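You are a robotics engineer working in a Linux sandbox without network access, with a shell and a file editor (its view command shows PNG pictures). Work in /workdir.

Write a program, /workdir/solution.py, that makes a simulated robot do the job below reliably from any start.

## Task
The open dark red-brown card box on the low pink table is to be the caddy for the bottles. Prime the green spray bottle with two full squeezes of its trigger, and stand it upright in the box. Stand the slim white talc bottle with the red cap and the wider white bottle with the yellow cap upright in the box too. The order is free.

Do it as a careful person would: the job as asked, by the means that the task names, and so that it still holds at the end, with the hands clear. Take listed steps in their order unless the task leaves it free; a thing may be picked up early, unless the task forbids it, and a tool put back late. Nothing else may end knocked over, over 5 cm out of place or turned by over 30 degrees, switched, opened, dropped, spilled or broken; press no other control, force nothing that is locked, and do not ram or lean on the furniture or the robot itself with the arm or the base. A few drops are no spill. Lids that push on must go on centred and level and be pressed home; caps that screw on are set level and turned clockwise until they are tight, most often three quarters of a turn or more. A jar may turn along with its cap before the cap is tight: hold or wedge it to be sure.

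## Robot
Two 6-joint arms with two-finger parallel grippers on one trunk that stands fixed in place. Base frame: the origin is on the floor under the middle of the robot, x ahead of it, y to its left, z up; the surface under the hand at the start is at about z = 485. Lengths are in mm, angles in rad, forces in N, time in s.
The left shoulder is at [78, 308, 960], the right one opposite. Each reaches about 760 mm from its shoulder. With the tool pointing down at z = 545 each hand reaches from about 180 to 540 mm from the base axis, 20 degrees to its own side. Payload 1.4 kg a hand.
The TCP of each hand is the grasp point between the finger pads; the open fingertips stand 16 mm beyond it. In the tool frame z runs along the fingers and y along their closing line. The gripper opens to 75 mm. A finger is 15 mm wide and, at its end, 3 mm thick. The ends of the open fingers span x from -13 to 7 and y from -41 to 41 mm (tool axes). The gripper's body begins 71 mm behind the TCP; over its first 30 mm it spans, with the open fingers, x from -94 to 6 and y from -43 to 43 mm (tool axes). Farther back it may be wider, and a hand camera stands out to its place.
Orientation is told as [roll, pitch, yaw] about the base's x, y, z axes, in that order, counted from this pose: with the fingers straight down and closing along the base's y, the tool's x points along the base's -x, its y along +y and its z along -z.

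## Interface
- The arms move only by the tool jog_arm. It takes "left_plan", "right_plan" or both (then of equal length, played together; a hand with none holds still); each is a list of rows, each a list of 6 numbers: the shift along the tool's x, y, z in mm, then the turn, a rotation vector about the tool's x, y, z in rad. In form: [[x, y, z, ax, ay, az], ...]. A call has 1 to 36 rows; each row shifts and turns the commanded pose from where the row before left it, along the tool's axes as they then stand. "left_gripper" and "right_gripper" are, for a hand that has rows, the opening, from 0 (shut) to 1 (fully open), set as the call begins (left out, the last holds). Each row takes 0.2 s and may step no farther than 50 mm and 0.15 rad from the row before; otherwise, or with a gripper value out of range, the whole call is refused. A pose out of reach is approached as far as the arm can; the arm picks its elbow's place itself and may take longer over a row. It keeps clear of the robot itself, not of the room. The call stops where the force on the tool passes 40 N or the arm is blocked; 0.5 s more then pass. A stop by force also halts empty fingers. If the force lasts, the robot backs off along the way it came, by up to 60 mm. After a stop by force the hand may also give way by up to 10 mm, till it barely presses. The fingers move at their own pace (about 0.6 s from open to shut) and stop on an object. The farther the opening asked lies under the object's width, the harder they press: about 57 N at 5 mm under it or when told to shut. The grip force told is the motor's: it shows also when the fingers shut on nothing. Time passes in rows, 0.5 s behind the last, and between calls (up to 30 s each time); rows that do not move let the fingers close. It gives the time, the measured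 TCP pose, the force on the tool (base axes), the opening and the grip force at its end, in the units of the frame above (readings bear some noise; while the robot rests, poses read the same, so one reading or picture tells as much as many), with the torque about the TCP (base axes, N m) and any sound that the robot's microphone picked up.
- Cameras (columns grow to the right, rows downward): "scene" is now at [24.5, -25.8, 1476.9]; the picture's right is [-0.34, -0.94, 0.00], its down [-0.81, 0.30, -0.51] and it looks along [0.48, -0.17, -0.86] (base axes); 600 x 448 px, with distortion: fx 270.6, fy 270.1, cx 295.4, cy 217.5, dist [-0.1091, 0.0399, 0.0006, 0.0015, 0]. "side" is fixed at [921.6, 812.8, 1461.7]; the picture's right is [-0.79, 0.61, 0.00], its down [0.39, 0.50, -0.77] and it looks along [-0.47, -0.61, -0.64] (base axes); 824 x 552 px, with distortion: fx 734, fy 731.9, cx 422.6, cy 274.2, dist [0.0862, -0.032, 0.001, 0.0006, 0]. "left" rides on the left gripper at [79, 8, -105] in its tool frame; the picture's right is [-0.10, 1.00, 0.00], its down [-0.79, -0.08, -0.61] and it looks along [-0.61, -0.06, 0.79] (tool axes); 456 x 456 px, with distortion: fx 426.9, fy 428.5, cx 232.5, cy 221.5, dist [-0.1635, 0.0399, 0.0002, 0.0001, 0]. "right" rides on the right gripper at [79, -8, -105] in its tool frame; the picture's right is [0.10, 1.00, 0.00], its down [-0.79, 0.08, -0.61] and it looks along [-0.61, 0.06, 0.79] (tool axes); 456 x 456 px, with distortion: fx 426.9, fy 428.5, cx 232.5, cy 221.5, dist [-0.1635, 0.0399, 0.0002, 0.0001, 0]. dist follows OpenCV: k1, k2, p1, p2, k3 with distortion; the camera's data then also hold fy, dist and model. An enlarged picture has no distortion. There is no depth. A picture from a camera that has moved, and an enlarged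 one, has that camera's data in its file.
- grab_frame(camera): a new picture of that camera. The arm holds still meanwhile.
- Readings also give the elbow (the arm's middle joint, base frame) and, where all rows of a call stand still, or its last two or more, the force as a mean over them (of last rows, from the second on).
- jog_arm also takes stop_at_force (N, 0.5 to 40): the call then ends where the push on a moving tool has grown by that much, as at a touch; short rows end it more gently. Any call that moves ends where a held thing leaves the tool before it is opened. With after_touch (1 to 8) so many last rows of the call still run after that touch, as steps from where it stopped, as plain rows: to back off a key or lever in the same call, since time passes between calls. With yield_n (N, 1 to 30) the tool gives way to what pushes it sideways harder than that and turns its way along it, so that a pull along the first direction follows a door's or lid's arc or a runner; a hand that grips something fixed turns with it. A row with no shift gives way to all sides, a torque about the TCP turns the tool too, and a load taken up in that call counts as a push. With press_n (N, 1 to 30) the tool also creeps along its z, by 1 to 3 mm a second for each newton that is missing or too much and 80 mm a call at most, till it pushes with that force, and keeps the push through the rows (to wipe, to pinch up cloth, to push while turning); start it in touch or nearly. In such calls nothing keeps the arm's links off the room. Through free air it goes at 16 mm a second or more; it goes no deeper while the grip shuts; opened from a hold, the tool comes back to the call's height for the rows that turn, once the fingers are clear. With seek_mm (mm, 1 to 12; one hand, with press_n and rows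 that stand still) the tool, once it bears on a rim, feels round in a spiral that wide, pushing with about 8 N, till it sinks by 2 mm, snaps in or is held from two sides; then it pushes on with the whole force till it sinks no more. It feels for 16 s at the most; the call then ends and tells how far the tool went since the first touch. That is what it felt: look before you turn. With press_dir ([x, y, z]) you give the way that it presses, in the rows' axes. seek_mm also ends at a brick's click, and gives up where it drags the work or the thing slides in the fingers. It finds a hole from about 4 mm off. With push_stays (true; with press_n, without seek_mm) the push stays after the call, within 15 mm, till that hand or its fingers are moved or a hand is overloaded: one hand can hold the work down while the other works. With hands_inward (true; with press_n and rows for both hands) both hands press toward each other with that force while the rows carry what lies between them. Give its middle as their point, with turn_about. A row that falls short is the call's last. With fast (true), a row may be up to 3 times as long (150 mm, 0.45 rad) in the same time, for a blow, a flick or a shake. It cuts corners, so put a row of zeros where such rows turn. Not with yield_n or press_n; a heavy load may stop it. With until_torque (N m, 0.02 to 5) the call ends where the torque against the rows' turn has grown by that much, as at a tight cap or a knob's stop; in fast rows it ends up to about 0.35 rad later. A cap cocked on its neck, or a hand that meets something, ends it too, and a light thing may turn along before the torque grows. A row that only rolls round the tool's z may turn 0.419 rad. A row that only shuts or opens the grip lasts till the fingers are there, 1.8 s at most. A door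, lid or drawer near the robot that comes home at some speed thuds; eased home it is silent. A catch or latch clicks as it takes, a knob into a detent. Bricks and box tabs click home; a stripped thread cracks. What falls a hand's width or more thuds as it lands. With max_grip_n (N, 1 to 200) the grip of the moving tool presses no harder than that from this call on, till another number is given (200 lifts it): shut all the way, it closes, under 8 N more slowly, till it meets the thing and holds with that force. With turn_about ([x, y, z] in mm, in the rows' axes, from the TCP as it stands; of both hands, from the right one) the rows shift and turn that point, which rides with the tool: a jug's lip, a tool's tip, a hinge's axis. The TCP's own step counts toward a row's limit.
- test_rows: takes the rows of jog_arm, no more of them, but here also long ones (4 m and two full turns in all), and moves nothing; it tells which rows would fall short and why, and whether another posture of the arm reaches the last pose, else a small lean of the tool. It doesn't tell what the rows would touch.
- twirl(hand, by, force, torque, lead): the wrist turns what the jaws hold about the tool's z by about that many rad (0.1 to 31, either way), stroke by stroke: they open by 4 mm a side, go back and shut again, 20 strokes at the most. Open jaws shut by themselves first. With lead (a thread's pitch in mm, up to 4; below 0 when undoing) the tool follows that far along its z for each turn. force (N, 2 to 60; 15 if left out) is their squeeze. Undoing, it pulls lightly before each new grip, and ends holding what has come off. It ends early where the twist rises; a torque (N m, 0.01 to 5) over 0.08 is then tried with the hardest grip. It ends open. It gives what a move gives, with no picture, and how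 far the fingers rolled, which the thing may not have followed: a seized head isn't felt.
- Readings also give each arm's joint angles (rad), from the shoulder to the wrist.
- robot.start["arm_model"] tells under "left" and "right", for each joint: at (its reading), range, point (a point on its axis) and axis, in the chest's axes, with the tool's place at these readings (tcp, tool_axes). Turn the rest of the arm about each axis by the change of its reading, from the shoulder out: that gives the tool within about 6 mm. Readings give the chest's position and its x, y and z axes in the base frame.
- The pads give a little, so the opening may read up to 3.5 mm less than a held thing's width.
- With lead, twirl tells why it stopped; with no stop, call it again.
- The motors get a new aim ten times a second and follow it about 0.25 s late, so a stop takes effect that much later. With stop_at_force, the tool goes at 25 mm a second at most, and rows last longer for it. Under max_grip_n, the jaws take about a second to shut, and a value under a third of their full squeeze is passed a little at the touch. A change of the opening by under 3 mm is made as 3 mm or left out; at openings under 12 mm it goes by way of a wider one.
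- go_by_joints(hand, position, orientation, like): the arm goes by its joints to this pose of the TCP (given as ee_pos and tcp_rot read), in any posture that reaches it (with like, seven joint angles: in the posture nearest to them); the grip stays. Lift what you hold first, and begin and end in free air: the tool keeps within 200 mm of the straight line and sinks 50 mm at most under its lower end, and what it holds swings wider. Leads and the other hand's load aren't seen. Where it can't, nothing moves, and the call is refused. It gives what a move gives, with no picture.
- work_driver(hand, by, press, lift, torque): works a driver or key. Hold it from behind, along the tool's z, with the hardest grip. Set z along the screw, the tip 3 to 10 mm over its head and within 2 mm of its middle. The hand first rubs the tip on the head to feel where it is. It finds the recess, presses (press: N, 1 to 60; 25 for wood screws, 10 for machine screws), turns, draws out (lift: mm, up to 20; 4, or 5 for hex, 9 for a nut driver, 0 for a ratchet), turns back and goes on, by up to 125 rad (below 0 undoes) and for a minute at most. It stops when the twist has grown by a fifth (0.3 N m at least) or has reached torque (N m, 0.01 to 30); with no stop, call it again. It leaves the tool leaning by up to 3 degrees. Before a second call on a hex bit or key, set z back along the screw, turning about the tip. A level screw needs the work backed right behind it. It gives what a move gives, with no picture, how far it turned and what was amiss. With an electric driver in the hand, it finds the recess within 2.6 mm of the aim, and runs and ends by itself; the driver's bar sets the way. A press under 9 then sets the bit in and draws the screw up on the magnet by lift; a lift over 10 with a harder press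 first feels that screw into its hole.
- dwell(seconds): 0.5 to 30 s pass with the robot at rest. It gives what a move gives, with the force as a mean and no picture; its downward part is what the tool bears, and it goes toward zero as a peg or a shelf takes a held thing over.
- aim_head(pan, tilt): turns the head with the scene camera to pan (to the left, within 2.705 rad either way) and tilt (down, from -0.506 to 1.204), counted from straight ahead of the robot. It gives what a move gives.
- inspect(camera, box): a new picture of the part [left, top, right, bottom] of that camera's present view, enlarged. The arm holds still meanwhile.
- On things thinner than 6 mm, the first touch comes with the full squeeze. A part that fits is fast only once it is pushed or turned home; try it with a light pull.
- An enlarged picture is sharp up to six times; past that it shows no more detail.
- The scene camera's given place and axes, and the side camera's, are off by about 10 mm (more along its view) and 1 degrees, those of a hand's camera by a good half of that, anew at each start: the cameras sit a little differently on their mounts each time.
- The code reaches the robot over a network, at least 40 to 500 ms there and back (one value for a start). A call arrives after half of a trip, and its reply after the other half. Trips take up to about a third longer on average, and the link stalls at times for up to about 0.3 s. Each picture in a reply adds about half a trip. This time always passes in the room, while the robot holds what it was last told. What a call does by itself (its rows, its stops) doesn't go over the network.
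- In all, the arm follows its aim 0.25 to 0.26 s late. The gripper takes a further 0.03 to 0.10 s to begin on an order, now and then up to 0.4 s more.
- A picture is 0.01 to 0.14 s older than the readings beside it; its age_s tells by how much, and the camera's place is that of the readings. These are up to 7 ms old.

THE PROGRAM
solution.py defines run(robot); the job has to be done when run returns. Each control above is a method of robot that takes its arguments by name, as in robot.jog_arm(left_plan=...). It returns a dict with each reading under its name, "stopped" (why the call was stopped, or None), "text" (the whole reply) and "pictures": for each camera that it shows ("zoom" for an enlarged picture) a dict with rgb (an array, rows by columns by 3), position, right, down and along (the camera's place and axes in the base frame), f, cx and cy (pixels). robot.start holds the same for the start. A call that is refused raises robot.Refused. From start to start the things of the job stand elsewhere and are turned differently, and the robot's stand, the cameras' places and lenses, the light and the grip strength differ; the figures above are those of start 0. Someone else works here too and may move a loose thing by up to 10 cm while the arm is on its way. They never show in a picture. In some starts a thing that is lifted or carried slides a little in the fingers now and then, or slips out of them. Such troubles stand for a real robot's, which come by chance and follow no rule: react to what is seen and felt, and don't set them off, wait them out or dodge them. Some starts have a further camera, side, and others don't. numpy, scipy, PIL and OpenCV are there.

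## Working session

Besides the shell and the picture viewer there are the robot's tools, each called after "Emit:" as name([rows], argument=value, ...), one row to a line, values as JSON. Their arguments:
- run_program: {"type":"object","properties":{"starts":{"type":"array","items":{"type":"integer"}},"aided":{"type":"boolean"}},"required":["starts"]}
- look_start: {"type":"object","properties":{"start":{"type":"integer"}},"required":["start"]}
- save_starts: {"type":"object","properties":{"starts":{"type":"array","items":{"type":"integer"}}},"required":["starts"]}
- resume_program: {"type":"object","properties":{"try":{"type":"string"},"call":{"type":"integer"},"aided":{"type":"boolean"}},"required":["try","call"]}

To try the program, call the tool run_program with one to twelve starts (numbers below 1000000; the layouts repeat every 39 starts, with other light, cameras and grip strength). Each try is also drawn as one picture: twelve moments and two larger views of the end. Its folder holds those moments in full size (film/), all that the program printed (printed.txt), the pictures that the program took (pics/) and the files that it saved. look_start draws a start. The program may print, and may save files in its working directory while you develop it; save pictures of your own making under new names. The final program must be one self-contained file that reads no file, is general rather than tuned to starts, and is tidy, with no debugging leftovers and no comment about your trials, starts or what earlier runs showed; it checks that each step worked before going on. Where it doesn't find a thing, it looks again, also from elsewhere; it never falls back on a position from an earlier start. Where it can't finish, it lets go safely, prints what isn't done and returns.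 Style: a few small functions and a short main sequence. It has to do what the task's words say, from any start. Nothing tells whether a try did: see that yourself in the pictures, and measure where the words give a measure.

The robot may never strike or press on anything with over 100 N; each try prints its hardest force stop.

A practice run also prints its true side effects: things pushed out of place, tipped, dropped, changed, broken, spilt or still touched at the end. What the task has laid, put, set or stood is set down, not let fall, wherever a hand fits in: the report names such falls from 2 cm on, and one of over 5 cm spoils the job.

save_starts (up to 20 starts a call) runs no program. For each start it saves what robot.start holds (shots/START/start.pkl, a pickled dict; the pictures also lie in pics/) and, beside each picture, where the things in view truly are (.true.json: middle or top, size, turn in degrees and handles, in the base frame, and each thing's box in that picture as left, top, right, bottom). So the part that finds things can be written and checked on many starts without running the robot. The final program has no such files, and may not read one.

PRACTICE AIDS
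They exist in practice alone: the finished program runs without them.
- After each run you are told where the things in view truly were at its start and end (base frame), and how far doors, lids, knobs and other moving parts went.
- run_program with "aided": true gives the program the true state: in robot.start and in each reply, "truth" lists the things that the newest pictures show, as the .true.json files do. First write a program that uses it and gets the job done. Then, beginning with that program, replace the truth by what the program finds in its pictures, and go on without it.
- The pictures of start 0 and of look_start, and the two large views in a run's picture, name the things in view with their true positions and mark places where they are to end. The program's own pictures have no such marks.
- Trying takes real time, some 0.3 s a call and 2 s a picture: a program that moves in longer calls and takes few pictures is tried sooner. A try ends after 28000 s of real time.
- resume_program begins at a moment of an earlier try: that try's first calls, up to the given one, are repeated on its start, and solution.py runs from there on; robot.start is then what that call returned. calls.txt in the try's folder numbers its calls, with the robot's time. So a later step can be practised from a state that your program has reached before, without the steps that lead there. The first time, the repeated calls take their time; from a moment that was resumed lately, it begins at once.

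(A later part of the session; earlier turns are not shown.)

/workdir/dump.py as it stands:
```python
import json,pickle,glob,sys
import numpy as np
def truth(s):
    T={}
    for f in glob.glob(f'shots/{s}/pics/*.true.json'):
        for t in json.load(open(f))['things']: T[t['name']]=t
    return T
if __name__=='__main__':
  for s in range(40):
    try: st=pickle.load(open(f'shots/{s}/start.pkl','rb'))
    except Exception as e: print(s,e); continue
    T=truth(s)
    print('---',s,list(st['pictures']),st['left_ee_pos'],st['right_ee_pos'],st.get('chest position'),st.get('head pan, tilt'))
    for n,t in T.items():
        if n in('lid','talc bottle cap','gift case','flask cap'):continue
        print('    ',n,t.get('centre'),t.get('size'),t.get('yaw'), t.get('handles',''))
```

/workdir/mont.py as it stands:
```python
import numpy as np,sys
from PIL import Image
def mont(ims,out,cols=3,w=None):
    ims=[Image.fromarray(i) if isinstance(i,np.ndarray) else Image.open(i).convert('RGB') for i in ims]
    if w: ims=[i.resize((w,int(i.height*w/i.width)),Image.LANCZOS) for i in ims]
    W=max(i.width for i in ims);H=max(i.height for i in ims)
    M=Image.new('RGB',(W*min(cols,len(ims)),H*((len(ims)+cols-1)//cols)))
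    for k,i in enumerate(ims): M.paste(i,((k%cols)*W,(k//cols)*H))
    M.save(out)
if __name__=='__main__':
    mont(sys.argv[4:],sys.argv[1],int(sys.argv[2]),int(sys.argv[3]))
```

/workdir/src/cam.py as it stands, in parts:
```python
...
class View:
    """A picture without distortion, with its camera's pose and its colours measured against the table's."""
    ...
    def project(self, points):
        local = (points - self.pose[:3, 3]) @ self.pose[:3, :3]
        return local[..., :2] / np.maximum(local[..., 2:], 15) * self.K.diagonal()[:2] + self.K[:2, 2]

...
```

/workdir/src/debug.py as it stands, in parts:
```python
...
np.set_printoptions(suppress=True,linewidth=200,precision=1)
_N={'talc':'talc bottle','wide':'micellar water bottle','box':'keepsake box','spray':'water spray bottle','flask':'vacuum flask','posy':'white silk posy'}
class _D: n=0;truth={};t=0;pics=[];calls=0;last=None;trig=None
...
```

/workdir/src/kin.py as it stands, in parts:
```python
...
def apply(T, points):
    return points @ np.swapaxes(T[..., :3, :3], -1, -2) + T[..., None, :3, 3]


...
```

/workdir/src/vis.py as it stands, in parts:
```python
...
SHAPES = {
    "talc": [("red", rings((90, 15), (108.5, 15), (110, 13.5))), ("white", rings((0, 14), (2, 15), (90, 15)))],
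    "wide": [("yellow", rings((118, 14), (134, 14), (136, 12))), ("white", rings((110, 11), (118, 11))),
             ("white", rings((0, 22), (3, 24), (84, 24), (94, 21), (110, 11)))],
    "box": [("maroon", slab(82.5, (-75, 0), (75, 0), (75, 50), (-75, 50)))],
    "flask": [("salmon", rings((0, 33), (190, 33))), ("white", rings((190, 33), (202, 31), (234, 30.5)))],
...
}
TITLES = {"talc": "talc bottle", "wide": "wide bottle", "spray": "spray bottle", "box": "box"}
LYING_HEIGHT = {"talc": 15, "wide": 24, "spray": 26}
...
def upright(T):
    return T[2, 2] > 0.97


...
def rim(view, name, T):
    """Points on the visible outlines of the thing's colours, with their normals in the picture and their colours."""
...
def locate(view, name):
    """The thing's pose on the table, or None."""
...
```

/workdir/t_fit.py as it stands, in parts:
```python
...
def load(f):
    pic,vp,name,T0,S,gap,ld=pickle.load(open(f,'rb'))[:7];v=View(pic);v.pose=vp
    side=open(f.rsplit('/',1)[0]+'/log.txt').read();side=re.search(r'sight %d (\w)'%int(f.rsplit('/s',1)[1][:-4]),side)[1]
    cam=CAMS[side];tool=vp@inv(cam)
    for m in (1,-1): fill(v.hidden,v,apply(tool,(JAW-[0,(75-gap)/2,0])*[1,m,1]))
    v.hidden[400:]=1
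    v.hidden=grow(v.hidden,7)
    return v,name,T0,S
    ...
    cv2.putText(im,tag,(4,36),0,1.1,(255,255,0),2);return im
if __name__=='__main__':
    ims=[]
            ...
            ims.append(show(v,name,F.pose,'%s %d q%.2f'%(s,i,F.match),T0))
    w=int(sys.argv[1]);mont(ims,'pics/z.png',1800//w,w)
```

View /workdir/start0/pics/000_scene.png

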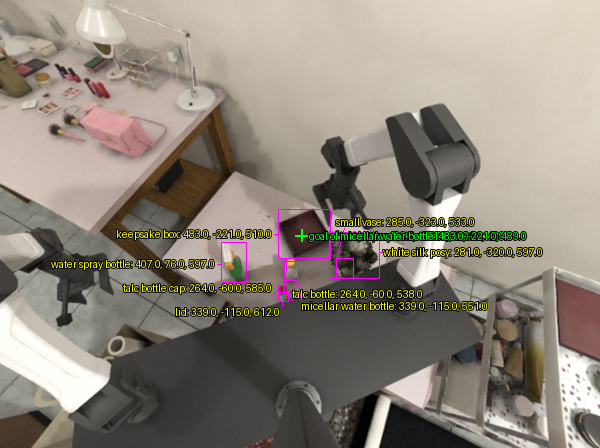

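View /workdir/start0/pics/000_side.png

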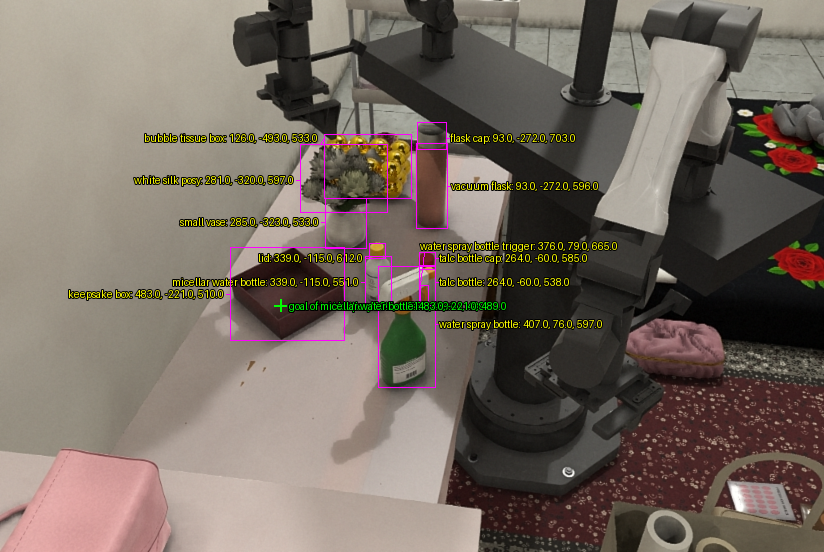

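```bash
cd /workdir && export OMP_NUM_THREADS=1 && cat > t_loc.py <<'EOF'
import sys,time,glob,pickle,re
exec(open('t_fit.py').read().split("if __name__")[0])
NAMES={'talc':'talc bottle','wide':'micellar water bottle','box':'keepsake box','spray':'water spray bottle','flask':'vacuum flask','posy':'white silk posy'}
def report(v,T,tag,names=NAMES):
    out=tag;t0=time.time();im=(255*(v.rgb/255.)**.75).astype(np.uint8)
    for n in names:
        P=locate(v,n);t=T.get(NAMES[n])
        if P is None: out+=' |%s --%s'%(n[0],'(%d,%d)'%tuple(t['centre'][:2]) if t else '');continue
        if n in SHAPES:
            for p in v.project(rim(v,n,P)[0]): cv2.circle(im,tuple((p+.5).round().astype(int).tolist()),1,(0,255,255),-1)
        c=apply(P,np.array([[-8.3*(n=='spray'),0,{'spray':112,'talc':55,'wide':68}.get(n,0)]]))[0]
        out+=' |%s %s%s'%(n[0],'' if upright(P) else 'LYING ','%3.0f %3.0f'%tuple(c[:2]-t['centre'][:2]) if t else 'at %s'%c[:2].round())
        if t and n in('spray','box'): out+=' y%.0f'%((np.degrees(np.arctan2(P[1,0],P[0,0]))-t['yaw']+(180 if n=='spray' else 90))%(360 if n=='spray' else 180)-(180 if n=='spray' else 90))
    print(out,'%.1fs'%(time.time()-t0),flush=True);cv2.putText(im,tag,(4,26),0,.9,(255,255,0),2);return im
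if __name__=='__main__':
    ims=[]
    for a in sys.argv[2:]:
        r,s,idx=a.split(':')
        fs=sorted(glob.glob('runs/%03d_start%s/n*.pkl'%(int(r),s))) if idx=='' else ['runs/%03d_start%s/n%02d.pkl'%(int(r),s,i) for i in eval('[%s]'%idx)]
        for f in fs:
            pic,vp,T=pickle.load(open(f,'rb'))[:3];v=View(pic);v.pose=vp
            ims.append(report(v,T,f[10:-4].replace('tart','')+(' H' if 'dist' in pic else '')))
    w=int(sys.argv[1]);mont(ims,'pics/z.png',1800//w,w)
EOF
ls runs/011_start*/n*.pkl | tr '\n' ' '; echo; python t_loc.py 600 11:12: 11:22: 11:7:
```

```text
runs/011_start1/n01.pkl runs/011_start1/n100.pkl runs/011_start1/n14.pkl runs/011_start1/n24.pkl runs/011_start1/n30.pkl runs/011_start1/n39.pkl runs/011_start1/n45.pkl runs/011_start1/n53.pkl runs/011_start1/n61.pkl runs/011_start1/n67.pkl runs/011_start1/n70.pkl runs/011_start1/n73.pkl runs/011_start1/n76.pkl runs/011_start1/n79.pkl runs/011_start1/n82.pkl runs/011_start1/n85.pkl runs/011_start1/n88.pkl runs/011_start1/n91.pkl runs/011_start1/n94.pkl runs/011_start1/n97.pkl runs/011_start12/n01.pkl runs/011_start12/n08.pkl runs/011_start12/n12.pkl runs/011_start12/n16.pkl runs/011_start12/n20.pkl runs/011_start12/n24.pkl runs/011_start12/n28.pkl runs/011_start12/n32.pkl runs/011_start12/n36.pkl runs/011_start12/n40.pkl runs/011_start12/n44.pkl runs/011_start12/n48.pkl runs/011_start12/n52.pkl runs/011_start12/n56.pkl runs/011_start12/n60.pkl runs/011_start12/n64.pkl runs/011_start12/n68.pkl runs/011_start12/n72.pkl runs/011_start12/n76.pkl runs/011_start12/n80.pkl runs/011_start22/n01.pkl runs/011_start22/n16.pkl runs/011_start22/n26.pkl runs/011_start22/n34.pkl runs/011_start22/n40.pkl runs/011_start22/n48.pkl runs/011_start22/n53.pkl runs/011_start22/n55.pkl runs/011_start22/n56.pkl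 runs/011_start22/n57.pkl runs/011_start22/n59.pkl runs/011_start22/n60.pkl runs/011_start22/n62.pkl runs/011_start22/n63.pkl runs/011_start4/n01.pkl runs/011_start4/n05.pkl runs/011_start4/n06.pkl runs/011_start4/n07.pkl runs/011_start4/n100.pkl runs/011_start4/n104.pkl runs/011_start4/n108.pkl runs/011_start4/n17.pkl runs/011_start4/n29.pkl runs/011_start4/n40.pkl runs/011_start4/n44.pkl runs/011_start4/n48.pkl runs/011_start4/n52.pkl runs/011_start4/n56.pkl runs/011_start4/n61.pkl runs/011_start4/n65.pkl runs/011_start4/n70.pkl runs/011_start4/n75.pkl runs/011_start4/n79.pkl runs/011_start4/n83.pkl runs/011_start4/n88.pkl runs/011_start4/n92.pkl runs/011_start4/n96.pkl runs/011_start6/n01.pkl runs/011_start6/n04.pkl runs/011_start6/n06.pkl runs/011_start6/n07.pkl runs/011_start6/n08.pkl runs/011_start6/n09.pkl runs/011_start6/n10.pkl runs/011_start6/n11.pkl runs/011_start6/n15.pkl runs/011_start6/n21.pkl runs/011_start6/n23.pkl runs/011_start6/n25.pkl runs/011_start6/n35.pkl runs/011_start6/n37.pkl runs/011_start6/n39.pkl runs/011_start6/n41.pkl runs/011_start6/n43.pkl runs/011_start6/n46.pkl runs/011_start6/n48.pkl runs/011_start6/n58.pkl runs/011_start6/n61.pkl runs/011_start6/n64.pkl runs/011_start6/n66.pkl runs/011_start6/n68.pkl runs/011_start6/n70.pkl runs/011_start6/n72.pkl runs/011_start6/n74.pkl runs/011_start7/n01.pkl runs/011_start7/n04.pkl runs/011_start7/n05.pkl runs/011_start7/n07.pkl runs/011_start7/n08.pkl runs/011_start7/n10.pkl runs/011_start7/n11.pkl runs/011_start7/n12.pkl runs/011_start7/n16.pkl runs/011_start7/n20.pkl runs/011_start7/n24.pkl runs/011_start7/n28.pkl runs/011_start7/n32.pkl runs/011_start7/n36.pkl runs/011_start7/n40.pkl runs/011_start7/n44.pkl runs/011_start7/n48.pkl runs/011_start7/n52.pkl runs/011_start7/n56.pkl runs/011_start7/n60.pkl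 runs/011_start7/n64.pkl runs/011_start7/n68.pkl runs/011_start7/n72.pkl runs/011_start7/n76.pkl runs/011_start7/n80.pkl runs/011_start7/n84.pkl runs/011_start7/n88.pkl 
12/n01 |t -14   5 |w -16   7 |b -12   7 y1 |s -17  10 y0 |f -10  -3 |p -10  -1 0.4s
12/n08 |t -15   5 |w -16   7 |b -12   7 y1 |s -18  10 y-0 |f -10  -4 |p -10  -2 0.4s
12/n12 |t -15   5 |w -16   7 |b -12   7 y1 |s -18  10 y0 |f -10  -3 |p -10  -1 0.4s
12/n16 |t -15   5 |w -16   7 |b -12   7 y1 |s -18  10 y-0 |f -10  -3 |p -10  -2 0.4s
12/n20 |t -15   5 |w -16   7 |b -12   7 y1 |s -18  10 y1 |f -10  -3 |p -10  -1 0.3s
12/n24 |t -14   5 |w -16   7 |b -12   7 y1 |s -18  10 y0 |f -10  -4 |p  -9  -1 0.4s
12/n28 |t -14   5 |w -16   7 |b -13   7 y1 |s -18  10 y0 |f -10  -4 |p -10  -2 0.4s
12/n32 |t -15   6 |w -16   7 |b -12   7 y1 |s -18  10 y-0 |f -10  -3 |p -10  -2 0.3s
12/n36 |t -14   5 |w -16   7 |b -12   7 y1 |s -18  10 y0 |f -10  -3 |p -10  -2 0.3s
12/n40 |t -14   6 |w -16   7 |b -13   7 y1 |s -17  10 y1 |f -10  -3 |p  -9  -2 0.4s
12/n44 |t -15   5 |w -16   7 |b -12   7 y1 |s -18  10 y0 |f -10  -4 |p -10  -2 0.4s
12/n48 |t -15   5 |w -16   7 |b -12   7 y1 |s -17  10 y0 |f -10  -3 |p -10  -1 0.4s
12/n52 |t -15   5 |w -16   7 |b -13   7 y1 |s -18  10 y1 |f -10  -3 |p -10  -2 0.4s
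12/n56 |t -15   6 |w -16   7 |b -12   7 y1 |s -18  10 y-0 |f -10  -3 |p -10  -1 0.4s
12/n60 |t -14   5 |w -16   7 |b -12   7 y1 |s -18  10 y0 |f -10  -3 |p -10  -2 0.4s
12/n64 |t -14   5 |w -16   7 |b -13   7 y1 |s -18  10 y-0 |f -10  -3 |p -11  -1 0.4s
12/n68 |t -15   5 |w -16   7 |b -12   7 y1 |s -18  10 y-0 |f -10  -4 |p -10  -1 0.3s
12/n72 |t -15   5 |w -16   7 |b -12   7 y1 |s -18  10 y0 |f -10  -3 |p -10  -2 0.3s
12/n76 |t -14   5 |w -16   7 |b -13   7 y1 |s -17  10 y-0 |f -10  -3 |p -10  -1 0.3s
12/n80 |t -15   5 |w -16   7 |b -13   7 y1 |s -18  10 y-0 |f -10  -3 |p -11  -1 0.3s
22/n01 |t  12 -12 |w  13 -12 |b  13 -17 y-0 |s  14 -10 y0 |f  14 -15 |p   8 -15 0.4s
22/n16 |t  12 -12 |w  18 -16 |b  13 -17 y-0 |s  13 -10 y0 |f  14 -15 |p   9 -15 0.4s
22/n26 |t  19 -15 |w  18 -16 |b  13 -16 y-0 |s  13 -10 y0 |f  14 -15 |p   8 -15 0.4s
22/n34 |t  19 -15 |w  18 -16 |b  13 -17 y-0 |s --(408,-62) |f  26 -22 |p   8 -14 0.1s
22/n40 |t  20 -15 |w  18 -16 |b  13 -17 y-0 |s  11 -12 y0 |f  13 -14 |p   8 -15 0.4s
22/n48 |t  20 -15 |w  18 -16 |b  13 -17 y-0 |s  11 -12 y0 |f  13 -14 |p   8 -15 0.3s
22/n53 |t  20 -15 |w  19 -16 |b  13 -17 y-0 |s --(243,113) |f  13 -15 |p   8 -15 0.1s
22/n55 H |t --(608,-37) |w --(644,-91) |b --(660,-68) |s --(243,113) |f   2 -12 |p -241 143 0.1s
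22/n56 H |t --(608,-37) |w --(644,-91) |b --(660,-68) |s --(243,113) |f   3  -8 |p -38 -12 0.1s
22/n57 H |t --(608,-37) |w --(644,-91) |b --(660,-68) |s -27 -27 y-173 |f --(296,-140) |p -304 339 1.1s
22/n59 H |t --(608,-37) |w --(644,-91) |b --(660,-68) |s --(243,113) |f --(296,-140) |p  -5 -13 0.0s
22/n60 H |t  -2  -1 |w --(644,-91) |b -10   5 y-1 |s --(243,113) |f --(296,-140) |p -217 496 1.7s
22/n62 H |t   7 -14 |w   6 -15 |b   1 -14 y-1 |s --(243,113) |f --(296,-140) |p   4   0 0.2s
22/n63 H |t --(608,-37) |w --(644,-91) |b --(660,-68) |s --(243,113) |f --(296,-140) |p --(484,-188) 0.5s
7/n01 |t   6  -2 |w   6  -1 |b   6  -2 y1 |s  10  -1 y-1 |f --(223,-223) |p   1  -4 0.3s
7/n04 H |t -17   2 |w -15   2 |b --(566,-157) |s --(644,137) |f --(223,-223) |p -15  -3 0.3s
7/n05 H |t --(467,-30) |w --(388,-49) |b --(566,-157) |s --(644,137) |f -16   2 |p -25  -3 0.1s
7/n07 H |t -10  -5 |w -12  -6 |b --(566,-157) |s --(644,137) |f --(223,-223) |p -208 407 0.2s
7/n08 H |t LYING  -5  41 |w -16   6 |b --(566,-157) |s -33   0 y174 |f -19  28 |p -10  -0 1.2s
7/n10 H |t --(467,-30) |w --(388,-49) |b -325 387 y-74 |s -30  32 y150 |f --(223,-223) |p -152 562 1.3s
7/n11 H |t -13   6 |w -15   5 |b -14   1 y0 |s -13   5 y4 |f --(223,-223) |p  37  37 1.1s
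7/n12 H |t --(467,-30) |w 330 503 |b --(566,-157) |s  -2   6 y-0 |f --(223,-223) |p --(411,-271) 1.7s
7/n16 |t   6  -2 |w   6  -1 |b   6  -2 y0 |s  10  -1 y-1 |f --(223,-223) |p   3  -6 0.4s
7/n20 |t   6  -2 |w   6  -1 |b   6  -2 y1 |s  10  -1 y-0 |f --(223,-223) |p   3  -6 0.3s
7/n24 |t   6  -2 |w   6  -1 |b   6  -2 y1 |s  10  -1 y-0 |f --(223,-223) |p   3  -5 0.3s
7/n28 |t   6  -2 |w   6  -2 |b   6  -2 y1 |s  10  -1 y-1 |f --(223,-223) |p   2  -5 0.3s
7/n32 |t   6  -2 |w   6  -1 |b   6  -2 y1 |s  10  -1 y-0 |f --(223,-223) |p   2  -5 0.3s
7/n36 |t   6  -2 |w   7  -1 |b   6  -2 y1 |s  10  -1 y-1 |f --(223,-223) |p   3  -5 0.3s
7/n40 |t   6  -2 |w   6  -1 |b   6  -2 y0 |s  10  -1 y-0 |f --(223,-223) |p   2  -5 0.4s
7/n44 |t   6  -1 |w   6  -1 |b   6  -2 y1 |s  10  -1 y-0 |f --(223,-223) |p   2  -5 0.3s
7/n48 |t   6  -2 |w   7  -1 |b   6  -2 y1 |s  10  -1 y-0 |f --(223,-223) |p   3  -6 0.4s
7/n52 |t   6  -2 |w   6  -1 |b   6  -2 y1 |s  10  -1 y-1 |f --(223,-223) |p   2  -5 0.4s
7/n56 |t   6  -2 |w   7  -1 |b   6  -2 y1 |s  10  -1 y-1 |f --(223,-223) |p   2  -6 0.4s
7/n60 |t   6  -2 |w   6  -1 |b   6  -2 y0 |s  10  -1 y-1 |f --(223,-223) |p   2  -5 0.4s
7/n64 |t   6  -2 |w   6  -1 |b   6  -2 y0 |s  10  -1 y-1 |f --(223,-223) |p   1  -4 0.4s
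7/n68 |t   7  -1 |w   7  -2 |b   6  -2 y0 |s  10  -1 y-2 |f --(223,-223) |p   3  -5 0.4s
7/n72 |t   6  -1 |w   7  -2 |b   6  -2 y1 |s  10  -1 y-1 |f --(223,-223) |p   2  -5 0.4s
7/n76 |t   7  -1 |w   7  -2 |b   6  -2 y0 |s  10  -1 y-1 |f --(223,-223) |p   3  -6 0.4s
7/n80 |t   7  -1 |w   7  -2 |b   6  -2 y0 |s  10  -1 y-1 |f --(223,-223) |p   3  -5 0.4s
7/n84 |t   7  -1 |w   7  -2 |b   6  -2 y0 |s  10  -1 y-1 |f --(223,-223) |p   1  -5 0.4s
7/n88 |t   6  -1 |w   6  -2 |b   6  -2 y0 |s  10  -1 y-2 |f --(223,-223) |p   2  -4 0.3s
```

```bash
cd /workdir && export OMP_NUM_THREADS=1 && python t_loc.py 600 11:6:1,21,35,58,74 11:1:1,45,61,100 11:22:34 11:4:1,44
```

```text
6/n01 |t  18  12 |w  18  14 |b  24  12 y-1 |s  21  12 y0 |f -- |p  13  12 0.3s
6/n21 |t  18  12 |w LYING  25  13 |b  23  12 y-1 |s  21  12 y1 |f --(114,-321) |p  13  12 0.6s
6/n35 |t  27   7 |w LYING  25  13 |b  23  12 y-1 |s  22  13 y2 |f --(114,-321) |p  13  12 0.7s
6/n58 |t  27   7 |w LYING  25  13 |b  23  12 y-0 |s  20  12 y-1 |f --(114,-321) |p  13  12 0.6s
6/n74 |t  27   7 |w LYING  25  13 |b  23  12 y-0 |s  21  12 y-1 |f --(114,-321) |p  13  12 0.6s
1/n01 |t -10  24 |w  -9  23 |b  -8  25 y-1 |s  -4  25 y-2 |f  -4  16 |p -11  26 0.3s
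1/n45 |t  -0  24 |w   0  26 |b  -8  25 y-1 |s  -4  26 y-1 |f  -5  17 |p -12  26 0.3s
1/n61 |t  -0  24 |w   0  25 |b  -8  25 y-1 |s  -5  24 y-1 |f  -5  17 |p -12  26 0.3s
1/n100 |t  -2  23 |w   2  26 |b  -8  25 y-0 |s LYING -10  26 y-1 |f  -4  16 |p -11  28 0.9s
22/n34 |t  19 -15 |w  18 -16 |b  13 -17 y-0 |s --(408,-62) |f  26 -22 |p   8 -14 0.1s
4/n01 |t --(225,-13) |w  -2  -3 |b   2  -1 y-0 |s  -1  -1 y1 |f  10 -10 |p  -5  -2 0.3s
4/n44 |t --(225,-13) |w   5   2 |b   2  -1 y-0 |s  -1  -1 y0 |f  10 -11 |p  -5  -3 0.3s
```

View /workdir/pics/z.png

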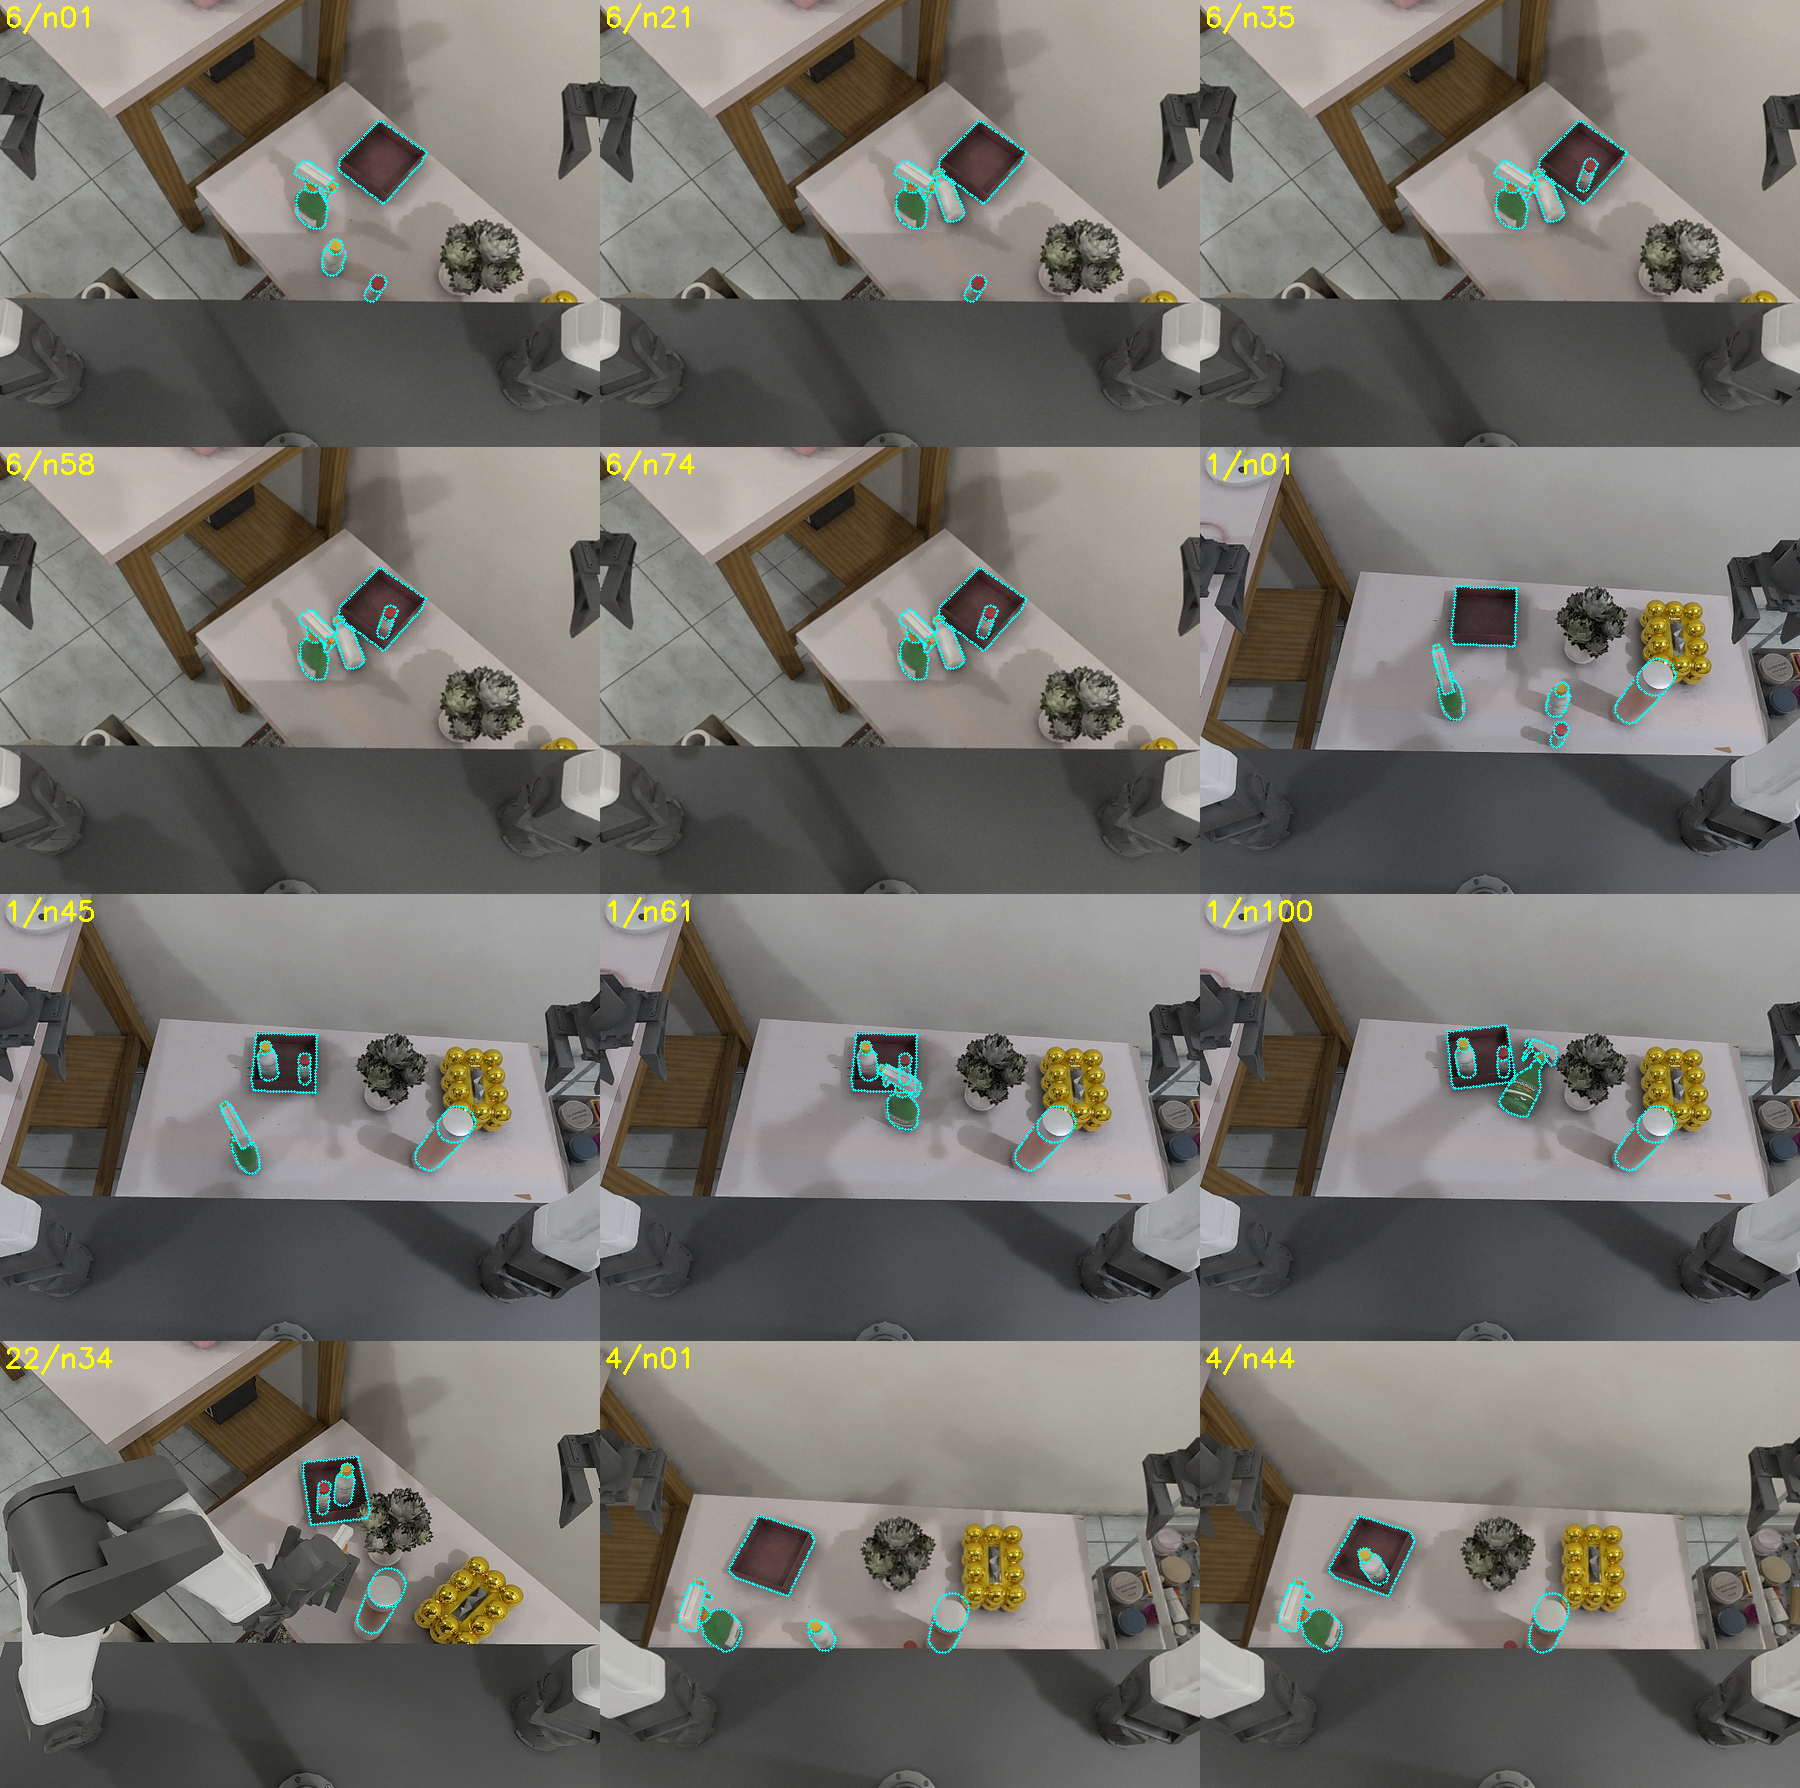

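```bash
cd /workdir && export OMP_NUM_THREADS=1 && python - <<'EOF'
from dump import truth
for s in (0,1,4,12):
    T=truth(s)
    for n in ('vacuum flask','flask cap','white silk posy','small vase','bubble tissue box'): print(s,n,T.get(n,{}).get('centre'),T.get(n,{}).get('size'))
EOF
python t_loc.py 450 11:22:55,56,57,60 11:7:4,5,7,8,10,11,12 11:4:5,6,7 11:6:4,6,7,8,9,10 >/dev/null
```

```text
0 vacuum flask [93.0, -272.0, 596.0] [66.0, 66.0, 222.0]
0 flask cap [93.0, -272.0, 703.0] [61.0, 61.0, 32.0]
0 white silk posy [281.0, -320.0, 597.0] [161.0, 163.0, 214.0]
0 small vase [285.0, -323.0, 533.0] [88.0, 86.0, 96.0]
0 bubble tissue box [126.0, -493.0, 533.0] [139.0, 201.0, 96.0]
1 vacuum flask [358.0, -330.0, 596.0] [66.0, 66.0, 222.0]
1 flask cap [358.0, -330.0, 703.0] [61.0, 61.0, 32.0]
1 white silk posy [525.0, -231.0, 597.0] [161.0, 163.0, 214.0]
1 small vase [530.0, -230.0, 533.0] [88.0, 86.0, 96.0]
1 bubble tissue box None None
4 vacuum flask [258.0, -86.0, 596.0] [66.0, 66.0, 222.0]
4 flask cap [258.0, -86.0, 703.0] [61.0, 61.0, 32.0]
4 white silk posy [425.0, 13.0, 597.0] [161.0, 163.0, 214.0]
4 small vase [430.0, 14.0, 533.0] [88.0, 86.0, 96.0]
4 bubble tissue box [438.0, -218.0, 533.0] [139.0, 201.0, 96.0]
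12 vacuum flask [281.0, -210.0, 596.0] [66.0, 66.0, 222.0]
12 flask cap [281.0, -210.0, 703.0] [61.0, 61.0, 32.0]
12 white silk posy [469.0, -258.0, 597.0] [161.0, 163.0, 214.0]
12 small vase [473.0, -261.0, 533.0] [88.0, 86.0, 96.0]
12 bubble tissue box [315.0, -431.0, 533.0] [139.0, 201.0, 96.0]
```

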